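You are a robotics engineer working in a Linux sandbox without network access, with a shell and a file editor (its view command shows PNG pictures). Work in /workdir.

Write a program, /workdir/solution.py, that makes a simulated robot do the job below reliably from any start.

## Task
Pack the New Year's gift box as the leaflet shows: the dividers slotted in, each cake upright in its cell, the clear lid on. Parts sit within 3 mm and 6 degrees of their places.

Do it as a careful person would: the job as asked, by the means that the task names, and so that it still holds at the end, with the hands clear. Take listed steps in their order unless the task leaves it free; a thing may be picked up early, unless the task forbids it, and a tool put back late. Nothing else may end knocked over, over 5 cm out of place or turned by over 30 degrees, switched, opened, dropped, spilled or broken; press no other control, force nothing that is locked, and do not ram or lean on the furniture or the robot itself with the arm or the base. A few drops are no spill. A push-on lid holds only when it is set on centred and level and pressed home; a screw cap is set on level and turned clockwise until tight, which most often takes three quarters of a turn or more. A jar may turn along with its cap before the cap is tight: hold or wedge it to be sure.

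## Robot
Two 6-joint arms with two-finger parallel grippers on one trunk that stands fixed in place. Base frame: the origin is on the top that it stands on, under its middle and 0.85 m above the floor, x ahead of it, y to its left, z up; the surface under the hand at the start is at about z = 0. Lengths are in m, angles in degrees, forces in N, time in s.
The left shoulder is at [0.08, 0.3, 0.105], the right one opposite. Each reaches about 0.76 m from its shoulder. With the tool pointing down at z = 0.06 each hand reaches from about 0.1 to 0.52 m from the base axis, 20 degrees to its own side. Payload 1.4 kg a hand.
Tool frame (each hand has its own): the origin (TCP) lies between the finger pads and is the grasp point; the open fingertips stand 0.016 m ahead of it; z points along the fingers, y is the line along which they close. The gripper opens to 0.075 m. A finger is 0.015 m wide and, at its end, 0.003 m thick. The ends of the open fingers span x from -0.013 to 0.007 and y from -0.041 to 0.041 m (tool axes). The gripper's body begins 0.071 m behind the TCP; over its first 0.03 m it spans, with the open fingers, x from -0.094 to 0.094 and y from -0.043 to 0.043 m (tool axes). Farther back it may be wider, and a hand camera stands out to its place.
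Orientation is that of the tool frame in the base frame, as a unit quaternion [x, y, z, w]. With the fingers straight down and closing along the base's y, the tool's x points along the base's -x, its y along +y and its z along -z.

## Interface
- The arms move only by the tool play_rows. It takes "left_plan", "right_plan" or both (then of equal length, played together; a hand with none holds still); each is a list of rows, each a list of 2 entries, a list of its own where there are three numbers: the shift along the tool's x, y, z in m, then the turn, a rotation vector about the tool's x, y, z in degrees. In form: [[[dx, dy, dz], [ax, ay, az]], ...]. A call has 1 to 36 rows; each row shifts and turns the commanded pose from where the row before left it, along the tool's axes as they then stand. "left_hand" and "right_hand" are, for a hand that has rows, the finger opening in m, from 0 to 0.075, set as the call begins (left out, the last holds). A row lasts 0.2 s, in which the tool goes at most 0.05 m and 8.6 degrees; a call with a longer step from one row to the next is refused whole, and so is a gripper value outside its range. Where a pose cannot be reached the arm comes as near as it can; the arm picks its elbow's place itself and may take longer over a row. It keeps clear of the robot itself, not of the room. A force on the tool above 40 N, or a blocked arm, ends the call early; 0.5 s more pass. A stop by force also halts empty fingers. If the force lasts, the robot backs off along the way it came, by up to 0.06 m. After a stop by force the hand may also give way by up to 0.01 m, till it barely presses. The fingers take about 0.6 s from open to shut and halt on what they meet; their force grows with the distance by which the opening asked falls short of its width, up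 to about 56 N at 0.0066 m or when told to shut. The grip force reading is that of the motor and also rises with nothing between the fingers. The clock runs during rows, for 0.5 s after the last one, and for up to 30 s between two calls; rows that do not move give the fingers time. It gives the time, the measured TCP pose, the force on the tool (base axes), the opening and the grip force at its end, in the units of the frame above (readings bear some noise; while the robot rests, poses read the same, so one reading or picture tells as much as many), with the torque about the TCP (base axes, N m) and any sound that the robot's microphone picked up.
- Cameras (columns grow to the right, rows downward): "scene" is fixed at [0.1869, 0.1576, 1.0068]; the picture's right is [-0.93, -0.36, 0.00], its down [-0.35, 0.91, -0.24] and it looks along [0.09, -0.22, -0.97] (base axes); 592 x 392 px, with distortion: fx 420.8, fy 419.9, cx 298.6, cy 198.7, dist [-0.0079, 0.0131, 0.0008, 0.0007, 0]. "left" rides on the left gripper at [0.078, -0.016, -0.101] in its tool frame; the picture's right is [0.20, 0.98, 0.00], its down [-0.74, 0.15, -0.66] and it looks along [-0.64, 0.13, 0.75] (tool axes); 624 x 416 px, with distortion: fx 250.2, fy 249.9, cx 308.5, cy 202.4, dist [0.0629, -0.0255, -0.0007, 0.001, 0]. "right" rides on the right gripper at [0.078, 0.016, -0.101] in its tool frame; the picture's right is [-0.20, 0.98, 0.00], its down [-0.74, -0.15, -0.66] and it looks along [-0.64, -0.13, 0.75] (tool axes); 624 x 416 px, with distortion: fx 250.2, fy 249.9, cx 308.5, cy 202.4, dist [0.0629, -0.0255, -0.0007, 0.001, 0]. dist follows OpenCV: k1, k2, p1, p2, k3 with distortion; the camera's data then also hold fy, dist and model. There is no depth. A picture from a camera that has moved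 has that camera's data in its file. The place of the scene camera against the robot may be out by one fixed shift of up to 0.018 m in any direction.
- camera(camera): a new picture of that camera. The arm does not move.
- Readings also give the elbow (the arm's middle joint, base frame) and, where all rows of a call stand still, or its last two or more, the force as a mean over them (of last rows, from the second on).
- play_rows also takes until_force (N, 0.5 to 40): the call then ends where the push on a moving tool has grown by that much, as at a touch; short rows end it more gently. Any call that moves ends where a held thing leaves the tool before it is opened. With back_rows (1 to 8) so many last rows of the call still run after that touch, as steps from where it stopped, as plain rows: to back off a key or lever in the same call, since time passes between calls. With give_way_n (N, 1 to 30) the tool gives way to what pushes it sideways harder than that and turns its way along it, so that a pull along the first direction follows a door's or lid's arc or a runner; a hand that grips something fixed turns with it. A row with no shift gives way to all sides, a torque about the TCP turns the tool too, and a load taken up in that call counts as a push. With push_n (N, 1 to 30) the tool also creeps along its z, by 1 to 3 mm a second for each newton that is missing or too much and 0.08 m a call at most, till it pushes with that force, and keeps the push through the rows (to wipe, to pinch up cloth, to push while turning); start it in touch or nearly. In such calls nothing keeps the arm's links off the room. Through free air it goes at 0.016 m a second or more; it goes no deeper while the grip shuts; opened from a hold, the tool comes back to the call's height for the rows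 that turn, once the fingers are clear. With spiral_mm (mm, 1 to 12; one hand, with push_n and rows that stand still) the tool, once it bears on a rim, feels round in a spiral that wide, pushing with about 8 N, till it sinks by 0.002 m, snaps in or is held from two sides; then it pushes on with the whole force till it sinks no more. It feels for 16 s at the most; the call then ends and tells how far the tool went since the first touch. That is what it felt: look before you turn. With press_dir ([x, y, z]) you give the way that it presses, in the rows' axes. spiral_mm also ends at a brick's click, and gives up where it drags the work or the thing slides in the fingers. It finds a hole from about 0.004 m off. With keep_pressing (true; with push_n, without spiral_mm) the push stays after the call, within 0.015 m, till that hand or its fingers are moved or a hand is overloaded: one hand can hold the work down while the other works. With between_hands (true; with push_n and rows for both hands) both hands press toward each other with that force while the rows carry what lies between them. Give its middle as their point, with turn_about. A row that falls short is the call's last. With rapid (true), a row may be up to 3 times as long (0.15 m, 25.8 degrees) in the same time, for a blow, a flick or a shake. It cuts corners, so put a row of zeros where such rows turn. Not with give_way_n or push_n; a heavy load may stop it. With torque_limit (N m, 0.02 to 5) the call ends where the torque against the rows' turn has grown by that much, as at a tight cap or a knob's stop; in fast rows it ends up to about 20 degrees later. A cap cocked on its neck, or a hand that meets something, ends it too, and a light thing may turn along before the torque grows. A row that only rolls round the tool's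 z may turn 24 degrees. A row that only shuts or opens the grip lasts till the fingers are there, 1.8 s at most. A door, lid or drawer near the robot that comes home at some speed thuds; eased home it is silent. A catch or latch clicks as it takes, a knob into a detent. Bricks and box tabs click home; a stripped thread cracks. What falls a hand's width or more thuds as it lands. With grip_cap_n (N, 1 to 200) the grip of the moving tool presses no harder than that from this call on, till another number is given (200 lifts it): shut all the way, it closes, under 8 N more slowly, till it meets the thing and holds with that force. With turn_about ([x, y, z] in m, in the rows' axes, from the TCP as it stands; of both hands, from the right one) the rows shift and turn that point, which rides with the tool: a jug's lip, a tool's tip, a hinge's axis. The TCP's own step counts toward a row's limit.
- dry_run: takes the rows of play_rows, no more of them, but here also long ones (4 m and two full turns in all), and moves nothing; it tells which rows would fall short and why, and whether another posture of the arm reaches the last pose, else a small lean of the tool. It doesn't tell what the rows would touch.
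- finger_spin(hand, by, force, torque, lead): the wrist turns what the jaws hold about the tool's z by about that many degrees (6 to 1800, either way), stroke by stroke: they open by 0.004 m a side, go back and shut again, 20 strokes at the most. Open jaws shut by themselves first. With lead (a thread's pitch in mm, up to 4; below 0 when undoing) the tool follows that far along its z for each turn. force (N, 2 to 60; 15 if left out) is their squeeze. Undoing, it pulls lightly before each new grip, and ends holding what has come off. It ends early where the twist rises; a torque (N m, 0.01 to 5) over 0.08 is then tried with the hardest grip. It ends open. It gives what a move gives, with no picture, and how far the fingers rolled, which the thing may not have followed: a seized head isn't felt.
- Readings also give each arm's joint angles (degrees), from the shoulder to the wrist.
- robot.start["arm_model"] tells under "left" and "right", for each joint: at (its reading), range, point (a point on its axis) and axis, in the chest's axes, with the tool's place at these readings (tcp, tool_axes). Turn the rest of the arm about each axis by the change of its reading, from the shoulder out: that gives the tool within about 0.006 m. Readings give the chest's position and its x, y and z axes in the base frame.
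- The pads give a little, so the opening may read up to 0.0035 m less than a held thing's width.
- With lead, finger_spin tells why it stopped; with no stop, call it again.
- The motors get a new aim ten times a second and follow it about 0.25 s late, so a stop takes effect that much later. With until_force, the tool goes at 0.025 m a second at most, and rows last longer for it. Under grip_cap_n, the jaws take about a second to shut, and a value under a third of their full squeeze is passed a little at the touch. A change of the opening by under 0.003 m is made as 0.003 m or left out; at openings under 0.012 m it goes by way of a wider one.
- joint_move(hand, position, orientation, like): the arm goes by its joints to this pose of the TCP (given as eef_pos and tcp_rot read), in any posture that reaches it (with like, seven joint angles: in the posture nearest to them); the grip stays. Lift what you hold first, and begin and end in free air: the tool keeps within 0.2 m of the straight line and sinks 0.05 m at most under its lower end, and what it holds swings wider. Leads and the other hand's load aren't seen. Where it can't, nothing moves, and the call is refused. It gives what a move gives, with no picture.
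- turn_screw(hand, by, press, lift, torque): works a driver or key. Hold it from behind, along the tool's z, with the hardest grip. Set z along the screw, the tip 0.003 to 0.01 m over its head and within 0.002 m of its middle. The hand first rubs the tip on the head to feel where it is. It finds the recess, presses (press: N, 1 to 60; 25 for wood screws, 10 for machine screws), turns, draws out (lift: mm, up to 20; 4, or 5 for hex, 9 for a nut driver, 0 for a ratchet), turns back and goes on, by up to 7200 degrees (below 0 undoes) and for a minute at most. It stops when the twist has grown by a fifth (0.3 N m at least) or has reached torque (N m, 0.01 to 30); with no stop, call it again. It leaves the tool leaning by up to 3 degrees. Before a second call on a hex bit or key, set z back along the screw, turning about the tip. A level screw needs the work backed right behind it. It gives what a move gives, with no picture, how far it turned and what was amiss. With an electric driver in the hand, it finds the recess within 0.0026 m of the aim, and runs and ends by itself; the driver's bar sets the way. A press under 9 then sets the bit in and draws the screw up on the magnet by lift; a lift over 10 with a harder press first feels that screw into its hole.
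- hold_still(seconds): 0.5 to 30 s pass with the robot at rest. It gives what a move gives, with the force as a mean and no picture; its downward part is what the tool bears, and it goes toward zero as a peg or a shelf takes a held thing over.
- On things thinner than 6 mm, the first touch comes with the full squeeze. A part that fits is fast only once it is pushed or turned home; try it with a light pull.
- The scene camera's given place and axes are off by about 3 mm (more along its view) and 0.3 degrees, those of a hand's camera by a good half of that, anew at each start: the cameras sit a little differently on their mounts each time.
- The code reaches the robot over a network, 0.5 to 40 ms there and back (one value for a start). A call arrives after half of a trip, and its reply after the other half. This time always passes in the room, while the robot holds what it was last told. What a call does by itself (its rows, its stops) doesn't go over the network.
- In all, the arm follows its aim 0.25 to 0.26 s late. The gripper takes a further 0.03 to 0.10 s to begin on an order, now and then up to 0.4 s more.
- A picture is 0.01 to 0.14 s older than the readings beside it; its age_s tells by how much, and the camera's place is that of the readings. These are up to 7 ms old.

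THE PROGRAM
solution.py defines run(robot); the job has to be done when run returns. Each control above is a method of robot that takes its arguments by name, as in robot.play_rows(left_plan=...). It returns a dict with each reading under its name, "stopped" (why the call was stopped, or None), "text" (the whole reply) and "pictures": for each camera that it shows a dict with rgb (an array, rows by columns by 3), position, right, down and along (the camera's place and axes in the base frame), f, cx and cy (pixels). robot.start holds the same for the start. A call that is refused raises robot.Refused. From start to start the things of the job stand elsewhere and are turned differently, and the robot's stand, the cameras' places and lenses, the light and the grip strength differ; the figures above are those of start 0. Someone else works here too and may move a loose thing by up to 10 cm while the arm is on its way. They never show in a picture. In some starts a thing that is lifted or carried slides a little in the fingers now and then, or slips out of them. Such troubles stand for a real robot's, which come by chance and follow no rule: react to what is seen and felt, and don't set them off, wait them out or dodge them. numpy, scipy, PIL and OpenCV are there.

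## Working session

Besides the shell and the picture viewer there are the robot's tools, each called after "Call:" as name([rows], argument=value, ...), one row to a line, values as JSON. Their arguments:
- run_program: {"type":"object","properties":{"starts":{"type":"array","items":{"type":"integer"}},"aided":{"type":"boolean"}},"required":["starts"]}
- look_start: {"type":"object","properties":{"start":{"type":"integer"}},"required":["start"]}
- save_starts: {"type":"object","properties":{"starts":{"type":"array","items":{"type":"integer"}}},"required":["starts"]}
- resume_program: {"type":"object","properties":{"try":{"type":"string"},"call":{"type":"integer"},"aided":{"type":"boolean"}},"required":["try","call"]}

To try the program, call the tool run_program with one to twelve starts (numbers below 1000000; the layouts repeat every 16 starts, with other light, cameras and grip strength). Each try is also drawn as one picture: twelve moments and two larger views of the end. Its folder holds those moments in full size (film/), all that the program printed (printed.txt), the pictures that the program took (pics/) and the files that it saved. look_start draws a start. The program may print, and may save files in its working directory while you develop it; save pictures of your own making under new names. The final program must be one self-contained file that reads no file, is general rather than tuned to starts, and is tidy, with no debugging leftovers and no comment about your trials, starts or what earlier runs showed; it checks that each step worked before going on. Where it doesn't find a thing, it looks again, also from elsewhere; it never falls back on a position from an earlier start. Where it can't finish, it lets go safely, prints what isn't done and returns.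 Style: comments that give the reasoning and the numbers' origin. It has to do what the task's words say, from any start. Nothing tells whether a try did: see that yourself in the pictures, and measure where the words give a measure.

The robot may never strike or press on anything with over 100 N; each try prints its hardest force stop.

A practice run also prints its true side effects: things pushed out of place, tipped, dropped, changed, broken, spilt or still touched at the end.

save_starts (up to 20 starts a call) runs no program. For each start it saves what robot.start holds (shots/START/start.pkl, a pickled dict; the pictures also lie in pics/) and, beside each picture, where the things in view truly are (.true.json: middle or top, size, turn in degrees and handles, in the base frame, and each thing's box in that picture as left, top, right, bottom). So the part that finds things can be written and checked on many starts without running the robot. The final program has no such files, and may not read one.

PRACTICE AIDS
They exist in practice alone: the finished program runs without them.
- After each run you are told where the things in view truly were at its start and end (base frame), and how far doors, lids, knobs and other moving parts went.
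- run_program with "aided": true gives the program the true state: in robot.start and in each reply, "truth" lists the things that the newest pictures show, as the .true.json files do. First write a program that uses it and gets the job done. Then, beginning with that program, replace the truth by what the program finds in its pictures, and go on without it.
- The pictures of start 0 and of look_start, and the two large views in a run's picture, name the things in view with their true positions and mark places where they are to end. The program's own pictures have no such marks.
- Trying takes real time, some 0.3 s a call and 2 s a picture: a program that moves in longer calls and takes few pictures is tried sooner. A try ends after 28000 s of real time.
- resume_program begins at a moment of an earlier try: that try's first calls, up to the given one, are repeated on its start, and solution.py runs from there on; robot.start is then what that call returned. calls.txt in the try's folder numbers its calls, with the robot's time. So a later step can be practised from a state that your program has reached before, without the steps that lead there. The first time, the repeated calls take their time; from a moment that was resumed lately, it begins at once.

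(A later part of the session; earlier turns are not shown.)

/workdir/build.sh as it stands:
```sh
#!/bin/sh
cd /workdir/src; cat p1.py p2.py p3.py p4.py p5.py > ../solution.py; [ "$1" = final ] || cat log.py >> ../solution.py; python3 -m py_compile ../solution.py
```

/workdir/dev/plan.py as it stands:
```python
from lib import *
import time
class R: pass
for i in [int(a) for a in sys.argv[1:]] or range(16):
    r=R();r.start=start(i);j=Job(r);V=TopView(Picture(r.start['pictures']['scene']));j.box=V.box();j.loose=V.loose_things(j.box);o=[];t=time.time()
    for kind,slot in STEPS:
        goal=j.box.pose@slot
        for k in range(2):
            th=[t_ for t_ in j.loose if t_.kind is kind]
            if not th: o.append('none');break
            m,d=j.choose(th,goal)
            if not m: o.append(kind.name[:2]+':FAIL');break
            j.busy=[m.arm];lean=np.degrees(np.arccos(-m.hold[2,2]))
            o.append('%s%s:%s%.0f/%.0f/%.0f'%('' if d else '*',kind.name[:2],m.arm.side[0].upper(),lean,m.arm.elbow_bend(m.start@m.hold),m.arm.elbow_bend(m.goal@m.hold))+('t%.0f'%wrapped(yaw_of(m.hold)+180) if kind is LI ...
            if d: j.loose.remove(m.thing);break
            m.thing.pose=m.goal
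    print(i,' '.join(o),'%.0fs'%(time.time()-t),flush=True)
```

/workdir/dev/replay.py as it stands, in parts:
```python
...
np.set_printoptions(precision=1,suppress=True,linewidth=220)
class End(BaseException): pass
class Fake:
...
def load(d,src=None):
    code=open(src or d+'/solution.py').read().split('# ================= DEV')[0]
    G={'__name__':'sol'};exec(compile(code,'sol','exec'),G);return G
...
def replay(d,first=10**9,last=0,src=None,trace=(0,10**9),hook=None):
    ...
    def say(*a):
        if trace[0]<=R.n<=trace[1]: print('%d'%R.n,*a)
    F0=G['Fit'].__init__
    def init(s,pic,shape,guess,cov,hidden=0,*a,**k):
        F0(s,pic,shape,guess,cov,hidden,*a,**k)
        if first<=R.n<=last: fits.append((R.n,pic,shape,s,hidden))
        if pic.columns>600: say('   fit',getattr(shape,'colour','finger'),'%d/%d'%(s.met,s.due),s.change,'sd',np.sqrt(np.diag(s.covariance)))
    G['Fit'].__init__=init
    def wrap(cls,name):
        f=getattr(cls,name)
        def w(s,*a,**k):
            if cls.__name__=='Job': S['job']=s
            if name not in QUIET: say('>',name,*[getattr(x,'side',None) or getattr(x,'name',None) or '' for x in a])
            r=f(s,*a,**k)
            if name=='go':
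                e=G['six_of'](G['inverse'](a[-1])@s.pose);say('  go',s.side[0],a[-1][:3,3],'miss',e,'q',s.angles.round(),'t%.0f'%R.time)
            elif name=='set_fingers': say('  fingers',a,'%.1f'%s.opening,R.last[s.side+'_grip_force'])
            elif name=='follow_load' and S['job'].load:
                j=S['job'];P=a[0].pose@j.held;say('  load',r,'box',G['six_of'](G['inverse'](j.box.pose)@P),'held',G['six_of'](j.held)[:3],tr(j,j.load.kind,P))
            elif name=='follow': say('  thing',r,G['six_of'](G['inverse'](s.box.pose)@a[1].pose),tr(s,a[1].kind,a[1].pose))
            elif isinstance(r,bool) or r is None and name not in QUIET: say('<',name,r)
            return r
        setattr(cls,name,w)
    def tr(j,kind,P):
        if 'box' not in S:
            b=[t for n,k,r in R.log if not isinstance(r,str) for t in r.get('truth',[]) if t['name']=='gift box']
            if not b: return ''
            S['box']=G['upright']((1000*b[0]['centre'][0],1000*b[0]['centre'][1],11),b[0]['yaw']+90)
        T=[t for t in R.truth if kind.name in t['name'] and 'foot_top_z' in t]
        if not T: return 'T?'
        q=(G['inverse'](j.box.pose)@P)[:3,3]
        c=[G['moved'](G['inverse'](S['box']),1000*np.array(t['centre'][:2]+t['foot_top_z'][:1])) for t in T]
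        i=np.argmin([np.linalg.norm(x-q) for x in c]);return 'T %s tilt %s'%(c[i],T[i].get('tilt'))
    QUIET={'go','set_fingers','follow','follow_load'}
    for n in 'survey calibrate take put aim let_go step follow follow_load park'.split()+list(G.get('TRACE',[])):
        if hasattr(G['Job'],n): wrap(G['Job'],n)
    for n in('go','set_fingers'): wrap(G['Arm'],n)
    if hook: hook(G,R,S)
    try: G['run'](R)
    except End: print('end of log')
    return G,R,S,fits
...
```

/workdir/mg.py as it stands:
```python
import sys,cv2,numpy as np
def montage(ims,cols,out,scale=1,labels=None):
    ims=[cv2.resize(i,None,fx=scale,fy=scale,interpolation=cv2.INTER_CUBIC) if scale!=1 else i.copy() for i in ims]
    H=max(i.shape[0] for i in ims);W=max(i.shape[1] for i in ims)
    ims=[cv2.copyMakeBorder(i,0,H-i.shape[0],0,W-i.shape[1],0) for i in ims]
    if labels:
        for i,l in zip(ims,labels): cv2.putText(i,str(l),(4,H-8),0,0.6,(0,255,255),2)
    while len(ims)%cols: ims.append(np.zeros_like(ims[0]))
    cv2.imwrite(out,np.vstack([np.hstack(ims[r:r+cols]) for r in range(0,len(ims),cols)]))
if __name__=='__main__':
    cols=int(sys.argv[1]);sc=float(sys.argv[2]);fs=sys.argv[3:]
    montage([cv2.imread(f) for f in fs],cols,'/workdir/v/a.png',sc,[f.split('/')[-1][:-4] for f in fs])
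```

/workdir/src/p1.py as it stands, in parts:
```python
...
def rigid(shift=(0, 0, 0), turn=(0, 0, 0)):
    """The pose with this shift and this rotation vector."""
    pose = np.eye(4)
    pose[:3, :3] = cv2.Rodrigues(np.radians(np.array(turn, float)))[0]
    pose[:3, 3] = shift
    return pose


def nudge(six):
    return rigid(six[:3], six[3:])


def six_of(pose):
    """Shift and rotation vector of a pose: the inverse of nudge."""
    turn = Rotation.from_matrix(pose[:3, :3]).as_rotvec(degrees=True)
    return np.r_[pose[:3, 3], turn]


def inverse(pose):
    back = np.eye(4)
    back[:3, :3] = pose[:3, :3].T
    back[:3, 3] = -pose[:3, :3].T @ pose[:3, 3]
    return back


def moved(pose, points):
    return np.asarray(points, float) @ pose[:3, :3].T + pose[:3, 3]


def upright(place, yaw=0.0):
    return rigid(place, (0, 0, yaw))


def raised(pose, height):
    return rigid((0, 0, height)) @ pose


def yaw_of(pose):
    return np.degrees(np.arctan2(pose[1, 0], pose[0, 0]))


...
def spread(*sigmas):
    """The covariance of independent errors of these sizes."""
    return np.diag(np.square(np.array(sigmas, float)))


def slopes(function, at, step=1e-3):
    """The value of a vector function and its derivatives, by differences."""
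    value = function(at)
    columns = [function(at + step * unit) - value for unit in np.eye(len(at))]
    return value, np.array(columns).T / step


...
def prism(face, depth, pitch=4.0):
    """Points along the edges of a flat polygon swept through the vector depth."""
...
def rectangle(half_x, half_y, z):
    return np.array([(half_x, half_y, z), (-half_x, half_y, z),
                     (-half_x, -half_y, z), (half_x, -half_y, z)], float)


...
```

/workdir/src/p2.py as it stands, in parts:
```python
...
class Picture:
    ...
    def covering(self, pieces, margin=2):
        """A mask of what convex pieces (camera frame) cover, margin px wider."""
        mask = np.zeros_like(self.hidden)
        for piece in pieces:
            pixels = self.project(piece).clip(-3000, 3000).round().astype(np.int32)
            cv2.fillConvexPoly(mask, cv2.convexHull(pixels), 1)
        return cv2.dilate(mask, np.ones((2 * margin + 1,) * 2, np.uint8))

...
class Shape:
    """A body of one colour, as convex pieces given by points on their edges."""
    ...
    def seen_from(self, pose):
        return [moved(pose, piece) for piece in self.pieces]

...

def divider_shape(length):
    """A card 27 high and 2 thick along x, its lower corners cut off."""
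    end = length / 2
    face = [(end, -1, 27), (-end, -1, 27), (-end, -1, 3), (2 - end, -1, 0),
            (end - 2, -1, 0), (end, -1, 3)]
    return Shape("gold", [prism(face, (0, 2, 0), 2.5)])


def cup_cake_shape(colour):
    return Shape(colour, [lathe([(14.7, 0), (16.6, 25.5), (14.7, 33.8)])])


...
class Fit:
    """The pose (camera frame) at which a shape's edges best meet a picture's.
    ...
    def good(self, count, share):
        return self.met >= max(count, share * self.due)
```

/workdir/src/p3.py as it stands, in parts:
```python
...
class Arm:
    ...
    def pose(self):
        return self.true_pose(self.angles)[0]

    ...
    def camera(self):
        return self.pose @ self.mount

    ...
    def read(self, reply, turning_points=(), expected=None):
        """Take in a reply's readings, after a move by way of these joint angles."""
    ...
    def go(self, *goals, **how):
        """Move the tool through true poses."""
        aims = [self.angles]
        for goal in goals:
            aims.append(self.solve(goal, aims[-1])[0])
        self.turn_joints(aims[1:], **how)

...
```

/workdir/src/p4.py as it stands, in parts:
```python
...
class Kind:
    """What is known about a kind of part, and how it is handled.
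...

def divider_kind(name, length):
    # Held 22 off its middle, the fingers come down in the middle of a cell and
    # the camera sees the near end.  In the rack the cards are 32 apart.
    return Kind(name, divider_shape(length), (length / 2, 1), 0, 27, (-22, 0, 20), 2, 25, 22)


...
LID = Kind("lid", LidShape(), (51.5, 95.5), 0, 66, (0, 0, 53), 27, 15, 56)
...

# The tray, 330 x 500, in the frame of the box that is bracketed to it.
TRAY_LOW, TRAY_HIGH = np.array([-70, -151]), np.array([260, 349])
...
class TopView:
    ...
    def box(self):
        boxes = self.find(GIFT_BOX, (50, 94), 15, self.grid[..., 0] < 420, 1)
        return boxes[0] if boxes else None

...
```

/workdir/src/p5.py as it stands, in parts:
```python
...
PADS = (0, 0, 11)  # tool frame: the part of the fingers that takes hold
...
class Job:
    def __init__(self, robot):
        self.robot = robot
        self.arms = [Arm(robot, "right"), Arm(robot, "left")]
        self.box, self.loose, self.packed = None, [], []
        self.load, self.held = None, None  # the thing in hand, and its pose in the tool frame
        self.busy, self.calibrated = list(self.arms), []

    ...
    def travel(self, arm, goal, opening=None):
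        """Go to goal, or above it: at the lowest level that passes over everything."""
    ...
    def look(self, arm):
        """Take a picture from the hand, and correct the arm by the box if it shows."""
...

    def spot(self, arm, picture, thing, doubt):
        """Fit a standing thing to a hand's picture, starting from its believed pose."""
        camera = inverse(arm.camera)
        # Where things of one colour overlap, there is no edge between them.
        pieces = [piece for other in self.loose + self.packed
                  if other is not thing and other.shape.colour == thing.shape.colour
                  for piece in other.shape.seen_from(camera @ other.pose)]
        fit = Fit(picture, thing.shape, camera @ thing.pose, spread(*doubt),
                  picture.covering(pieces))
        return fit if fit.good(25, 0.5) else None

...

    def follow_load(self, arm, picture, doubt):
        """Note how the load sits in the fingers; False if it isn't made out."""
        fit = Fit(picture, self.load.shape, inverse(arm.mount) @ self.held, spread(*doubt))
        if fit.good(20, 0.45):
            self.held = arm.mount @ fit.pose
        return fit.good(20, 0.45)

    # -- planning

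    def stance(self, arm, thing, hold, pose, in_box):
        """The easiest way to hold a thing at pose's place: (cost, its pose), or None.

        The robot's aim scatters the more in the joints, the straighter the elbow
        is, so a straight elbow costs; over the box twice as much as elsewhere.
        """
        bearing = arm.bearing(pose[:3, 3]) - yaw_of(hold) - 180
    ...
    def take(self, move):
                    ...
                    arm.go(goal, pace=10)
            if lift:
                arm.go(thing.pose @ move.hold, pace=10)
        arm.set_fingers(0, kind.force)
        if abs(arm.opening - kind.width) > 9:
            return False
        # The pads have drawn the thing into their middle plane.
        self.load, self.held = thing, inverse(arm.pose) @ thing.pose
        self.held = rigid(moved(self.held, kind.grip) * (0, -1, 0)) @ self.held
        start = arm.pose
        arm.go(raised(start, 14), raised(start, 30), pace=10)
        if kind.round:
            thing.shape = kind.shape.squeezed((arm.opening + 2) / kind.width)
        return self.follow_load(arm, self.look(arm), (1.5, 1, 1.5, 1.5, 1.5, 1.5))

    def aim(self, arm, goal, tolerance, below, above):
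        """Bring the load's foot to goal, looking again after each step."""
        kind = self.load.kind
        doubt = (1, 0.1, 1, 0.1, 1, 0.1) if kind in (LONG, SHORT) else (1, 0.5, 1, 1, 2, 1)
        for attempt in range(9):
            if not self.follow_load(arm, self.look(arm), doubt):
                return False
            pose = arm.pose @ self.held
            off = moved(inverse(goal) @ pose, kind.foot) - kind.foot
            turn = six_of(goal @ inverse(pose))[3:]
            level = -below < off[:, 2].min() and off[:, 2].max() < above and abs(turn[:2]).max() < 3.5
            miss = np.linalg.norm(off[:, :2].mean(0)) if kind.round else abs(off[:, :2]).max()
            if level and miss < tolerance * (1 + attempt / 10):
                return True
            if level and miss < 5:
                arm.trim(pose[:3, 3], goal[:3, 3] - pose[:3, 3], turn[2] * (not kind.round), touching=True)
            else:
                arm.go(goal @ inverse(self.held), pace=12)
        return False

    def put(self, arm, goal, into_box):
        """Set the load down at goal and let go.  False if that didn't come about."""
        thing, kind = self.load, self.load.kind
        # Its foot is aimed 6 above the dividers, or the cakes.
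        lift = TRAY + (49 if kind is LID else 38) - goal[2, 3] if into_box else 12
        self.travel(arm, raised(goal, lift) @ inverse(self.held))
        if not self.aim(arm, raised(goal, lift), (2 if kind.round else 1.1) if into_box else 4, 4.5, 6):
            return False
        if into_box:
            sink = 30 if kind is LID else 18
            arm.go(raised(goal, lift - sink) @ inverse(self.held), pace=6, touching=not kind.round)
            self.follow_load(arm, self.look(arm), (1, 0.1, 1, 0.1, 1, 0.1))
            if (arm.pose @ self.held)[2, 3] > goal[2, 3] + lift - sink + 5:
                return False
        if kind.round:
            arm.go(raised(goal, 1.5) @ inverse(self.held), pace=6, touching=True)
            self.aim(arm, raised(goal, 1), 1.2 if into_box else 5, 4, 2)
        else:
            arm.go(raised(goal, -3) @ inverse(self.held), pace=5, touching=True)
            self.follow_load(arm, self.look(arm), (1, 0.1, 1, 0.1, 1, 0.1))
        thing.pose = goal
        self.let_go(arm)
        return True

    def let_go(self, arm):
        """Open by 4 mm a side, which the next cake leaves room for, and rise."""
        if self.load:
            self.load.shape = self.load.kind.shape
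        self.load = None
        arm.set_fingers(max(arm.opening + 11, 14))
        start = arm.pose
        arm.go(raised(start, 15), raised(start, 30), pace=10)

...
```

View /workdir/v/a.png

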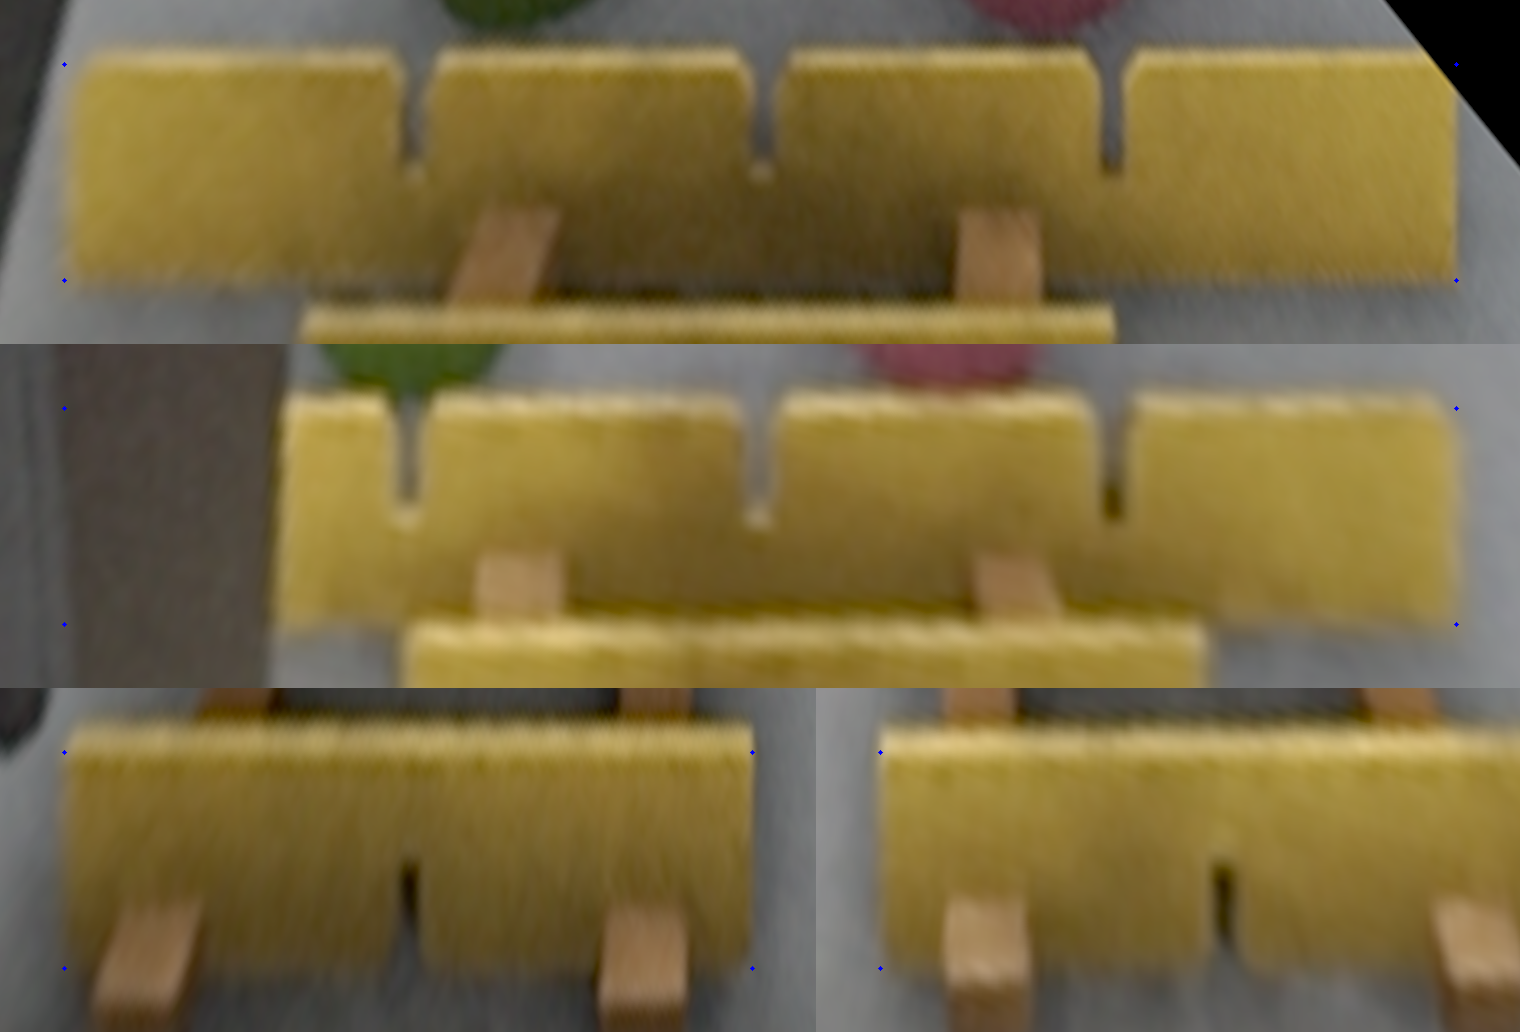

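```bash
cd /workdir && python3 - <<'E'
p=open('src/p2.py').read()
a=p.index('def divider_shape'); b=p.index('def cup_cake_shape')
p=p[:a]+'''def card_shape(length, slotted):
    """A card 27 high and 2 thick along x; its corners are cut off at the slots' level."""
    end, plain = length / 2, 27 - slotted
    cut = slotted + np.sign(plain - slotted) * 3
    face = [(end, -1, plain), (-end, -1, plain), (-end, -1, cut), (2 - end, -1, slotted),
            (end - 2, -1, slotted), (end, -1, cut)]
    return Shape("gold", [prism(face, (0, 2, 0), 2.5)])


'''+p[b:]
open('src/p2.py','w').write(p)

p=open('src/p4.py').read()
a=p.index('def divider_kind'); b=p.index('GREEN = ')
p=p[:a]+'''def divider_kind(name, length, slotted):
    # Held 65 from its near end, that end is right under the camera, and the
    # fingers come down in the middle of a cell.  In the rack the cards are 32 apart.
    grip = (65 - length / 2, 0, 20)
    return Kind(name, card_shape(length, slotted), (length / 2, 1), 0, 27, grip, 2, 25, 22)


LONG = divider_kind("long divider", 174, 27)
SHORT = divider_kind("short divider", 86, 0)
'''+p[b:]
open('src/p4.py','w').write(p)

p=open('src/p5.py').read()
a=p.index('    def spot('); b=p.index('    # -- planning')
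p=p[:a]+'''    def screen(self, arm, picture, thing, pose):
        """A mask of where a thing at pose has no outline to be seen."""
        eye, place = arm.camera[:3, 3], pose[:3, 3]
        walls = [(shape, self.box.pose @ where) for shape, where in WALLS]
        pieces = []
        for shape, where in walls + [(other.shape, other.pose) for other in self.loose + self.packed
                                     if other is not thing]:
            eye_at, thing_at = moved(inverse(where), [eye, place])
            if shape.colour in ("box", "gold"):
                in_front = eye_at[1] * thing_at[1] < 0
            else:
                in_front = eye_at[:2] @ thing_at[:2] < 0
            # Where things of one colour overlap, there is no edge between them.
            if in_front or shape.colour == thing.shape.colour:
                pieces += shape.seen_from(inverse(arm.camera) @ where)
        return picture.covering(pieces)

    def follow(self, arm, thing, doubt):
        """Look at a standing thing and note where it is; False if it isn't there."""
        picture = self.look(arm)
        fit = Fit(picture, thing.shape, inverse(arm.camera) @ thing.pose,
                  spread(doubt, doubt, 2.5, 0.7, 0.7, doubt / 3),
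                  self.screen(arm, picture, thing, thing.pose))
        if fit.good(20, 0.5):
            turn = 0 if thing.kind.round else fit.change[5]
            thing.pose = upright(moved(thing.pose, fit.change[:3]), yaw_of(thing.pose) + turn)
        return fit.good(20, 0.5)

    def follow_load(self, arm):
        """Look at the load and note how it sits in the fingers; False if it isn't made out."""
        picture = self.look(arm)
        screen = self.screen(arm, picture, self.load, arm.pose @ self.held)
        pads = inverse(self.seat) @ rigid(PADS)
        _, slope = slopes(lambda six: six_of(pads @ nudge(six) @ inverse(pads)), np.zeros(6))
        # It can slide and pivot in the pads' plane; a card can do nothing else.
        loose = 0.2 if self.load.kind in (LONG, SHORT) else 1
        firm, slid = (Fit(picture, self.load.shape, inverse(arm.mount) @ self.seat,
                          slope @ spread(play, loose, play, loose, 1.3 * play, loose) @ slope.T, screen)
                      for play in (0.8, 5))
        fit = slid if slid.met > 1.1 * firm.met + 2 else firm
        if fit.good(15, 0.5):
            self.held = arm.mount @ fit.pose
            if fit is slid:
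                self.seat = self.held
        return fit.good(15, 0.5)

'''+p[b:]
p=p.replace('''        self.held = rigid(moved(self.held, kind.grip) * (0, -1, 0)) @ self.held
''','''        self.seat = self.held = rigid(moved(self.held, kind.grip) * (0, -1, 0)) @ self.held
''').replace("return self.follow_load(arm, self.look(arm), (1.5, 1, 1.5, 1.5, 1.5, 1.5))","return self.follow_load(arm)")
p=p.replace('''        doubt = (1, 0.1, 1, 0.1, 1, 0.1) if kind in (LONG, SHORT) else (1, 0.5, 1, 1, 2, 1)
''','').replace("self.follow_load(arm, self.look(arm), doubt)","self.follow_load(arm)")
a=p.index('    def put('); b=p.index('    def let_go')
p=p[:a]+'''    def carry(self, arm, *poses, **how):
        """Move the load through these poses."""
        arm.go(*(pose @ inverse(self.held) for pose in poses), **how)

    def has_sunk(self, arm, goal, slack):
        """Whether no corner of the load's foot is more than slack above goal's."""
        self.follow_load(arm)
        return moved(inverse(goal) @ arm.pose @ self.held, self.load.kind.foot)[:, 2].max() < slack

    def slot_in(self, arm, goal):
        """Put a divider into its grooves."""
        if self.load.kind is LONG:
            # Its lower corners are square, with 1 mm to spare.  So the near end
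            # goes in first, well clear of its wall, and is drawn against that
            # wall while the far end follows.  The rim is 22 above the floor.
            way = [goal @ rigid((along, 0, height), (0, tilt, 0)) for along, height, tilt in
                   ((1.7, 34, -3), (1.7, 18, -3), (-2.8, 16, -3), (-2.8, 8, -2))]
        else:
            way = [raised(goal, 34), raised(goal, 12)]
        if not self.aim(arm, way[0], 1.1, 4.5, 6):
            return False
        self.carry(arm, *way[1:], pace=5, touching=True)
        if not self.has_sunk(arm, way[-1], 7):
            return False
        self.carry(arm, raised(goal, -3), pace=5, touching=True)
        return self.has_sunk(arm, goal, 3.5)

    def cover(self, arm, goal):
        """Put the lid on."""
        if not self.aim(arm, raised(goal, 42), 1.1, 4, 6):
            return False
        self.carry(arm, raised(goal, 25), pace=6, touching=True)
        if not self.aim(arm, raised(goal, 25), 1.1, 4, 4):
            return False
        self.carry(arm, raised(goal, 8), pace=5, touching=True)
        if not self.has_sunk(arm, goal, 14):
            return False
        self.carry(arm, raised(goal, -4), pace=5, touching=True)
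        return self.has_sunk(arm, goal, 3.5)

    def set_in(self, arm, goal):
        """Stand a cake in its cell."""
        if not self.aim(arm, raised(goal, 34), 2, 5, 6):
            return False
        self.carry(arm, raised(goal, 16), pace=6)
        if not self.has_sunk(arm, goal, 22):
            return False
        self.carry(arm, raised(goal, 1.5), pace=6, touching=True)
        return self.aim(arm, raised(goal, 1), 1.2, 4, 2.5)

    def put(self, arm, goal, into_box):
        """Set the load down at goal and let go.  False if that didn't come about."""
        thing, kind = self.load, self.load.kind
        way = self.cover if kind is LID else self.set_in if kind.round else self.slot_in
        self.travel(arm, raised(goal, 42 if kind is LID else 36) @ inverse(self.held))
        for _ in range(3):
            if way(arm, goal):
                thing.pose = goal
                self.let_go(arm)
                return True
            print("put again", kind.name)
            self.carry(arm, raised(arm.pose @ self.held, 15), raised(goal, 42), pace=10)
        return False

'''+p[b:]
p=p.replace("self.load, self.held = None, None  # the thing in hand, and its pose in the tool frame","""self.load = None  # the thing in hand
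        self.seat = self.held = None  # its pose in the tool frame: as gripped, as last seen""")
open('src/p5.py','w').write(p)
p=open('src/p4.py').read()
p=p.replace('''# The tray, 330''','''# The box's walls, for what they hide: each along the x of its own frame.
WALLS = [(Shape("box", [prism(rectangle(half, 1.5, 0), (0, 0, 27), 200)]), upright(place, yaw))
         for side in (1, -1)
         for half, place, yaw in ((91, (45.5 * side, 0, 0), 90), (47, (0, 89.5 * side, 0), 0))]

# The tray, 330''')
open('src/p4.py','w').write(p)
E
sed -i 's/take put aim let_go step/take put aim let_go step slot_in cover set_in has_sunk/' dev/replay.py
./build.sh; cd dev; python3 plan.py 0 4 8 14 15
```

```text
0 lo:R0/88/124 sh:R0/106/110 sh:R0/98/116 sh:R0/90/121 gr:R16/79/117 ca:R16/68/124 st:R8/70/122 ca:R24/71/139 ca:L16/107/69 st:R24/69/137 ca:R32/64/147 gr:R16/75/139 li:R32/65/139t40 1s
4 lo:R16/66/117 sh:R0/84/90 sh:R8/79/105 sh:R16/73/118 gr:L16/129/80 ca:L24/126/80 st:R24/69/123 ca:R32/59/135 ca:L8/117/75 st:L16/135/74 ca:L24/118/73 gr:R32/75/141 li:L24/73/73t-60 2s
8 lo:R24/66/118 sh:R0/77/83 sh:R8/73/100 sh:R0/77/98 gr:L8/130/81 ca:L16/128/80 st:L24/143/80 ca:L32/133/79 ca:L0/119/77 st:R32/80/130 ca:L16/121/72 gr:R32/69/139 li:L16/78/72t-60 2s
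14 lo:R24/65/117 sh:R8/81/90 sh:R8/70/98 sh:R0/76/97 gr:L8/131/85 ca:L16/128/85 st:L16/142/70 ca:L24/125/70 ca:L0/119/82 st:R32/78/128 ca:L16/120/78 gr:R32/66/138 li:L16/78/77t-60 2s
15 lo:R24/61/117 sh:R0/75/82 sh:R8/70/99 sh:R0/73/96 gr:L16/131/85 ca:L16/121/72 st:L24/142/72 ca:L32/126/72 ca:L8/119/81 st:R32/76/129 ca:L24/120/79 gr:R32/65/138 li:L24/76/79t-60 1s
```

Call:
run_program(starts=[0,1,4,8], aided=true)

```text
start 0: the program ran to its end; ended at 66 s after 48 calls; force stops 0; side effects: gb long is still touched; picture: runs/008_start0/film.png
truly, at the start (base frame, m): long divider middle [0.434, -0.23, 0.025], turned -101.0 degrees; short divider middle [0.403, -0.224, 0.025], turned -101.0 degrees; short divider middle [0.371, -0.218, 0.025], turned -101.0 degrees; short divider middle [0.34, -0.211, 0.025], turned -101.0 degrees; green tea cake middle [0.278, 0.082, 0.03], turned -11.0 degrees; canele middle [0.416, 0.119, 0.03], turned -11.0 degrees; strawberry cake middle [0.476, -0.274, 0.03], turned -11.0 degrees; canele middle [0.353, 0.132, 0.03], turned -11.0 degrees; canele middle [0.404, 0.057, 0.03], turned -11.0 degrees; strawberry cake middle [0.29, 0.144, 0.03], turned -11.0 degrees; canele middle [0.341, 0.07, 0.03], turned -11.0 degrees; green tea cake middle [0.492, -0.196, 0.03], turned -11.0 degrees; gift box lid middle [0.503, 0.001, 0.044], turned -101.0 degrees; shop scale tare button middle [0.456, 0.25, 0.064], slid to -0.0 (shut 0.0, open 0.002); rusk pouch middle [0.288, -0.405, 0.011], turned -103.0 degrees; gift box middle [0.261, -0.18, 0.025], turned -101.0 degrees
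truly, at the end (base frame, m): long divider middle [0.259, -0.182, 0.068], turned -101.0 degrees; short divider middle [0.403, -0.224, 0.025], turned -101.0 degrees; short divider middle [0.371, -0.218, 0.025], turned -101.0 degrees; short divider middle [0.34, -0.211, 0.025], turned -101.0 degrees; green tea cake middle [0.278, 0.082, 0.03], turned -11.0 degrees; canele middle [0.416, 0.119, 0.03], turned -11.0 degrees; strawberry cake middle [0.476, -0.274, 0.03], turned -11.0 degrees; canele middle [0.353, 0.132, 0.03], turned -11.0 degrees; canele middle [0.404, 0.057, 0.03], turned -11.0 degrees; strawberry cake middle [0.29, 0.144, 0.03], turned -11.0 degrees; canele middle [0.341, 0.07, 0.03], turned -11.0 degrees; green tea cake middle [0.492, -0.196, 0.03], turned -11.0 degrees; gift box lid middle [0.503, 0.001, 0.044], turned -101.0 degrees; gift box middle [0.261, -0.181, 0.025], turned -101.0 degrees; gift packing tray middle [0.374, -0.101, 0.011], turned -101.0 degrees; rusk pouch middle [0.288, -0.405, 0.011], turned -103.0 degrees
truly, parts that move: shop scale tare button slides from 0 (shut) to 2 (open) mm: -0 at the start, -0 to -0 on the way, -0 at the end
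put again long divider
put again long divider
put again long divider
Not done: put failed

start 1: the program ran to its end; ended at 303 s after 236 calls; force stops 0; side effects: gb cake3 is still touched; picture: runs/008_start1/film.png
truly, at the start (base frame, m): long divider middle [0.441, -0.178, 0.025], turned -96.0 degrees; short divider middle [0.409, -0.175, 0.025], turned -96.0 degrees; short divider middle [0.377, -0.171, 0.025], turned -96.0 degrees; short divider middle [0.345, -0.168, 0.025], turned -96.0 degrees; green tea cake middle [0.257, 0.119, 0.03], turned -6.0 degrees; canele middle [0.391, 0.168, 0.03], turned -6.0 degrees; strawberry cake middle [0.487, -0.218, 0.03], turned -6.0 degrees; canele middle [0.327, 0.175, 0.03], turned -6.0 degrees; canele middle [0.384, 0.105, 0.03], turned -6.0 degrees; strawberry cake middle [0.263, 0.181, 0.03], turned -6.0 degrees; canele middle [0.321, 0.112, 0.03], turned -6.0 degrees; green tea cake middle [0.495, -0.139, 0.03], turned -6.0 degrees; gift box lid middle [0.488, 0.058, 0.044], turned -96.0 degrees; shop scale tare button middle [0.418, 0.302, 0.064], slid to -0.0 (shut 0.0, open 0.002); rusk pouch middle [0.311, -0.366, 0.011], turned -98.0 degrees; shop scale middle [0.568, 0.346, 0.21], turned -96.0 degrees
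truly, at the end (base frame, m): long divider middle [0.264, -0.146, 0.03], turned -96.0 degrees; short divider middle [0.259, -0.189, 0.03], turned 174.0 degrees; short divider middle [0.263, -0.145, 0.03], turned 174.0 degrees; short divider middle [0.268, -0.102, 0.03], turned 174.0 degrees; canele middle [0.391, 0.168, 0.03], turned -6.0 degrees; strawberry cake middle [0.283, -0.169, 0.035], turned 13.0 degrees; canele middle [0.247, -0.076, 0.073], turned -45.0 degrees; canele middle [0.28, -0.213, 0.035], turned -35.0 degrees; strawberry cake middle [0.263, 0.181, 0.03], turned -6.0 degrees; canele middle [0.291, -0.123, 0.035], turned -26.0 degrees; green tea cake middle [0.291, -0.083, 0.035], turned 16.0 degrees; gift box lid middle [0.488, 0.058, 0.044], turned -96.0 degrees; gift box middle [0.264, -0.145, 0.025], turned -96.0 degrees; rusk pouch middle [0.311, -0.366, 0.011], turned -98.0 degrees; gift packing tray middle [0.369, -0.055, 0.011], turned -96.0 degrees; rusk pouch middle [0.299, -0.48, 0.011], turned -93.0 degrees
truly, parts that move: shop scale tare button slides from 0 (shut) to 2 (open) mm: -0 at the start, -0 to -0 on the way, -0 at the end
put again green tea cake
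put again strawberry cake
put again canele
put again canele
put again canele
Not done: put failed

start 4: the program ran to its end; ended at 257 s after 193 calls; force stops 0; side effects: gb cake2 is still touched; picture: runs/008_start4/film.png
truly, at the start (base frame, m): long divider middle [0.476, -0.107, 0.025], turned -87.0 degrees; short divider middle [0.444, -0.108, 0.025], turned -87.0 degrees; short divider middle [0.412, -0.11, 0.025], turned -87.0 degrees; short divider middle [0.38, -0.112, 0.025], turned -87.0 degrees; green tea cake middle [0.247, 0.157, 0.03], turned 3.0 degrees; canele middle [0.371, 0.227, 0.03], turned 3.0 degrees; strawberry cake middle [0.528, -0.139, 0.03], turned 3.0 degrees; canele middle [0.307, 0.223, 0.03], turned 3.0 degrees; canele middle [0.375, 0.164, 0.03], turned 3.0 degrees; strawberry cake middle [0.243, 0.22, 0.03], turned 3.0 degrees; canele middle [0.311, 0.161, 0.03], turned 3.0 degrees; green tea cake middle [0.523, -0.059, 0.03], turned 3.0 degrees; gift box lid middle [0.484, 0.134, 0.044], turned -87.0 degrees; shop scale tare button middle [0.377, 0.364, 0.064], slid to -0.0 (shut 0.0, open 0.002); rusk pouch middle [0.378, -0.313, 0.011], turned -89.0 degrees; rusk pouch middle [0.384, -0.427, 0.011], turned -84.0 degrees
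truly, at the end (base frame, m): long divider middle [0.295, -0.102, 0.03], turned -87.0 degrees; short divider middle [0.297, -0.147, 0.03], turned -177.0 degrees; short divider middle [0.295, -0.103, 0.03], turned -177.0 degrees; short divider middle [0.292, -0.059, 0.03], turned -177.0 degrees; green tea cake middle [0.312, -0.034, 0.035], turned -9.0 degrees; canele middle [0.371, 0.227, 0.03], turned 3.0 degrees; strawberry cake middle [0.316, -0.124, 0.074], turned 18.0 degrees; canele middle [0.307, 0.223, 0.03], turned 3.0 degrees; canele middle [0.375, 0.164, 0.03], turned 3.0 degrees; strawberry cake middle [0.243, 0.22, 0.03], turned 3.0 degrees; canele middle [0.316, -0.081, 0.035], turned -24.0 degrees; green tea cake middle [0.523, -0.059, 0.03], turned 3.0 degrees; gift box lid middle [0.484, 0.134, 0.044], turned -87.0 degrees; gift box middle [0.294, -0.102, 0.025], turned -87.0 degrees; shop scale tare button middle [0.377, 0.364, 0.064], slid to -0.0 (shut 0.0, open 0.002); gift packing tray middle [0.386, 0.003, 0.011], turned -87.0 degrees
truly, parts that move: shop scale tare button slides from 0 (shut) to 2 (open) mm: -0 at the start, -0 to -0 on the way, -0 at the end
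put again strawberry cake
put again strawberry cake
put again strawberry cake
Not done: put failed

start 8: the program ran to its end; ended at 231 s after 174 calls; force stops 0; side effects: none; picture: runs/008_start8/film.png
truly, at the start (base frame, m): long divider middle [0.48, -0.06, 0.025], turned -83.0 degrees; short divider middle [0.448, -0.064, 0.025], turned -83.0 degrees; short divider middle [0.417, -0.068, 0.025], turned -83.0 degrees; short divider middle [0.385, -0.072, 0.025], turned -83.0 degrees; green tea cake middle [0.234, 0.188, 0.03], turned 7.0 degrees; canele middle [0.354, 0.266, 0.03], turned 7.0 degrees; strawberry cake middle [0.534, -0.089, 0.03], turned 7.0 degrees; canele middle [0.29, 0.258, 0.03], turned 7.0 degrees; canele middle [0.361, 0.203, 0.03], turned 7.0 degrees; strawberry cake middle [0.226, 0.25, 0.03], turned 7.0 degrees; canele middle [0.298, 0.196, 0.03], turned 7.0 degrees; green tea cake middle [0.524, -0.009, 0.03], turned 7.0 degrees; gift box lid middle [0.473, 0.181, 0.044], turned -83.0 degrees; rusk pouch middle [0.396, -0.272, 0.011], turned -85.0 degrees; shop scale tare button middle [0.35, 0.403, 0.064], slid to -0.0 (shut 0.0, open 0.002); rusk pouch middle [0.41, -0.386, 0.011], turned -80.0 degrees
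truly, at the end (base frame, m): long divider middle [0.299, -0.067, 0.03], turned -83.0 degrees; short divider middle [0.304, -0.111, 0.03], turned 7.0 degrees; short divider middle [0.299, -0.067, 0.03], turned -173.0 degrees; short divider middle [0.294, -0.024, 0.03], turned -173.0 degrees; green tea cake middle [0.312, 0.001, 0.035], turned -9.0 degrees; canele middle [0.354, 0.266, 0.03], turned 7.0 degrees; strawberry cake middle [0.534, -0.089, 0.03], turned 7.0 degrees; canele middle [0.29, 0.258, 0.03], turned 7.0 degrees; canele middle [0.361, 0.203, 0.03], turned 7.0 degrees; strawberry cake middle [0.226, 0.25, 0.03], turned 7.0 degrees; canele middle [0.318, -0.043, 0.035], turned -22.0 degrees; green tea cake middle [0.524, -0.009, 0.03], turned 7.0 degrees; gift box lid middle [0.473, 0.181, 0.044], turned -83.0 degrees; rusk pouch middle [0.41, -0.386, 0.011], turned -80.0 degrees; shop scale tare button middle [0.35, 0.403, 0.064], slid to -0.0 (shut 0.0, open 0.002); rusk pouch middle [0.396, -0.272, 0.011], turned -85.0 degrees
truly, parts that move: shop scale tare button slides from 0 (shut) to 2 (open) mm: -0 at the start, -0 to -0 on the way, -0 at the end
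put again long divider
put again long divider
halted strawberry cake out of reach
.turn_joints(aims[1:], **how)
    ~~~~~~~~~~~~~~~~^^^^^^^^^^^^^^^^^
  File "solution.py", line 647, in turn_joints
    self.read(self.play(commands, **options), stops[:-1], reading)
              ~~~~~~~~~^^^^^^^^^^^^^^^^^^^^^
  File "solution.py", line 617, in play
    raise Halted(reply["stopped"] or "out of reach")
<run_path>.Halted: out of reach

During handling of the above exception, another exception occurred:

Traceback (most recent call last):
  File "solution.py", line 1286, in run
    try: _run(_Rec(robot))
         ~~~~^^^^^^^^^^^^^
  File "solution.py", line 1264, in run
    job.step(kind, slot)
    ~~~~~~~~^^^^^^^^^^^^
  File "solution.py", line 1245, in step
    self.let_go(move.arm)
    ~~~~~~~~~~~^^^^^^^^^^
  File "solution.py", line 1216, in let_go
    arm.set_fingers(max(arm.opening + 11, 14))
    ~~~~~~~~~~~~~~~^^^^^^^^^^^^^^^^^^^^^^^^^^^
  File "solution.py", line 683, in set_fingers
    self.read(self.play([self.command], **options))
              ~~~~~~~~~^^^^^^^^^^^^^^^^^^^^^^^^^^^
  File "solution.py", line 613, in play
    reply = self.robot.play_rows(**{self.side + "_plan": rows[first:first + 36]}, **options)
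  File "solution.py", line 1282, in call
    r=f(**k);_LOG.append((n,k,_strip(r)));return r
Refused: 0.08589999999999999 is not a number from 0 to 0.075
```

```bash
cd /workdir/dev && python3 - <<'E'
p=open('replay.py').read()
p=p.replace("""if pic.columns>600: say('   fit',getattr(shape,'colour','finger'),'%d/%d'%(s.met,s.due),s.change,'sd',np.sqrt(np.diag(s.covariance)))""",
"""if pic.columns>600:
            if V: say('   fit',getattr(shape,'colour','finger'),'%d/%d'%(s.met,s.due),s.change,'sd',np.sqrt(np.diag(s.covariance)))
            else: S.setdefault('f',[]).append('%d/%d'%(s.met,s.due))""")
p=p.replace("""        if trace[0]<=R.n<=trace[1]: print('%d'%R.n,*a)""","""        f=S.pop('f',[]) if a[0].strip() in('load','thing') else []
        if a[0].strip()=='go': S['f']=[]
        if trace[0]<=R.n<=trace[1]: print(re.sub(r'(?<=\\d)\\. ',' ',re.sub(' +',' ',' '.join(str(x) for x in(R.n,*a,*f)))).replace('[ ','['))""")
p=p.replace("class End(","import re\nV=os.environ.get('V')\nclass End(")
p=p.replace("say('  go',s.side[0],a[-1][:3,3],'miss',e,'q',s.angles.round(),'t%.0f'%R.time)","say('  go',s.side[0],'z%.0f'%a[-1][2,3],'miss',e,*(('q',s.angles.round(),'t%.0f'%R.time) if V else ()))")
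p=p.replace("if name not in QUIET: say('>'","if name not in QUIET and name not in('has_sunk','let_go','take'): say('>'")
p=p.replace("elif isinstance(r,bool) or r is None and name not in QUIET: say('<',name,r)","elif r is False or r is np.False_: say('<',name,r)")
p=p.replace("G['six_of'](G['inverse'](j.box.pose)@P),'held'","rel(j,P),'held'").replace("G['six_of'](G['inverse'](s.box.pose)@a[1].pose),tr(","rel(s,a[1].pose),tr(")
p=p.replace("    def tr(j,kind,P):","""    def rel(j,P):
        Q=G['inverse'](j.box.pose)@P;y=G['yaw_of'](Q);return np.r_[Q[:3,3],G['six_of'](G['upright']((0,0,0),-y)@Q)[3:5],y]
    def tr(j,kind,P):""")
p=p.replace("""        if 'box' not in S:
            b=[t for n,k,r in R.log if not isinstance(r,str) for t in r.get('truth',[]) if t['name']=='gift box']
            if not b: return ''
""","""        if True:
            b=[t for t in R.truth if t['name']=='gift box'] or [t for n,k,r in R.log if not isinstance(r,str) for t in r.get('truth',[]) if t['name']=='gift box']
            if not b: return ''
""")
open('replay.py','w').write(p)
E
python3 replay.py 008_start0 18 34 20 30; python3 replay.py 008_start8 168 174 | cut -c1-200;python3 - <<'E'
import pickle
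s,L=pickle.load(open('/workdir/runs/008_start8/log.pkl','rb'))
print(L[-2][2]['text'][:400],L[-2][2]['right_joint angles'],L[-2][2]['right_eef_pos'],len(L[-2][1]['right_plan']))
print([l for l in L[-2][2]['text'].split('\n') if 'reach' in l])
E
```

```text
18 load True box [178.6 -14.4 29.3 0.2 -0.2 90 ] held [-21.6 -0 29 ] T [177.6 -17.4 27 ] tilt 0 76/99 50/61 49/59
18 > put right 
19 go r z93 miss [-0.4 -0.7 -0.7 0.3 -0.2 -0 ]
20 go r z93 miss [-1.2 0.5 -0.3 0.2 -0.3 0 ]
20 > slot_in right 
20 > aim right 
21 load True box [-1.1 1.2 53.7 0.1 -0.1 89.9] held [-21.2 0 29.1] T [-2.3 1.6 51 ] tilt 1 159/183 59/61 59/61
22 go r z78 miss [0.1 -0 -1.1 0.1 0 0 ]
23 load True box [0.2 0.6 40.4 0 -2.8 90.1] held [-21.2 -0 29.1] T [-0.2 1 33 ] tilt 3 185/195 58/61 58/61
24 go r z52 miss [-2.2 0.7 -3 -0 -1 0.3]
25 load True box [0.3 0.9 17.3 -0.1 -3.7 89.5] held [-21.6 0 29.3] T [-0.2 1 5 ] tilt 7 181/188 39/54 38/52
26 go r z42 miss [-0.6 -0.6 -12.3 1.3 -1 0.4]
27 load True box [0.6 1.6 15.7 -1.1 -1.5 89.4] held [-22 0.1 29.4] T [-0.2 1 5 ] tilt 7 166/188 41/61 43/61
27 < has_sunk False
27 < slot_in False
put again long divider
28 go r z88 miss [0.8 0.9 1.5 -0.1 -0 0 ]
28 > slot_in right 
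28 > aim right 
29 load True box [-0.7 -1.6 44.7 0.1 -0 89.9] held [-21.9 0 29.3] T [-1.8 -1.4 36 ] tilt 6 157/195 51/55 54/61
30 go r z79 miss [-0.5 0.4 1 0.1 -0.1 -0.1]
31 load True box [-0.8 4.2 41 0.1 -8.7 90.4] held [-23.7 -0 26.4] T [-1.6 2.8 25 ] tilt 9 180/193 48/60 58/60
32 go r z78 miss [1 1.3 -0 -0.2 0 0.3]
33 load True box [-1.4 1 38.5 0.4 -3.1 89.7] held [-23.8 0.1 26.3] T [-2 -0.4 31 ] tilt 3 159/192 59/60 59/60
put again long divider
put again long divider
Not done: put failed
put again long divider
put again long divider
168 load True box [21.5 22 5.6 -0.1 0.2 -61.3] held [11.3 -0 42.4] T [20.8 21.6 5 ] tilt 0 107/129 19/28 20/28
169 fingers (39.400000000000006,) 39.3 0.2
170 go l z90 miss [1.4 0.1 2.6 -0 0.5 -0 ]
171 thing True [21.9 22 6.3 0 0 -61.1] T [21.8 21.5 5 ] tilt 0 124/134 27/48
171 > step strawberry cake 
halted strawberry cake out of reach
end of logTraceback (most recent call last):
  File "<stdin>", line 3, in <module>
KeyError: 'right_plan'
```

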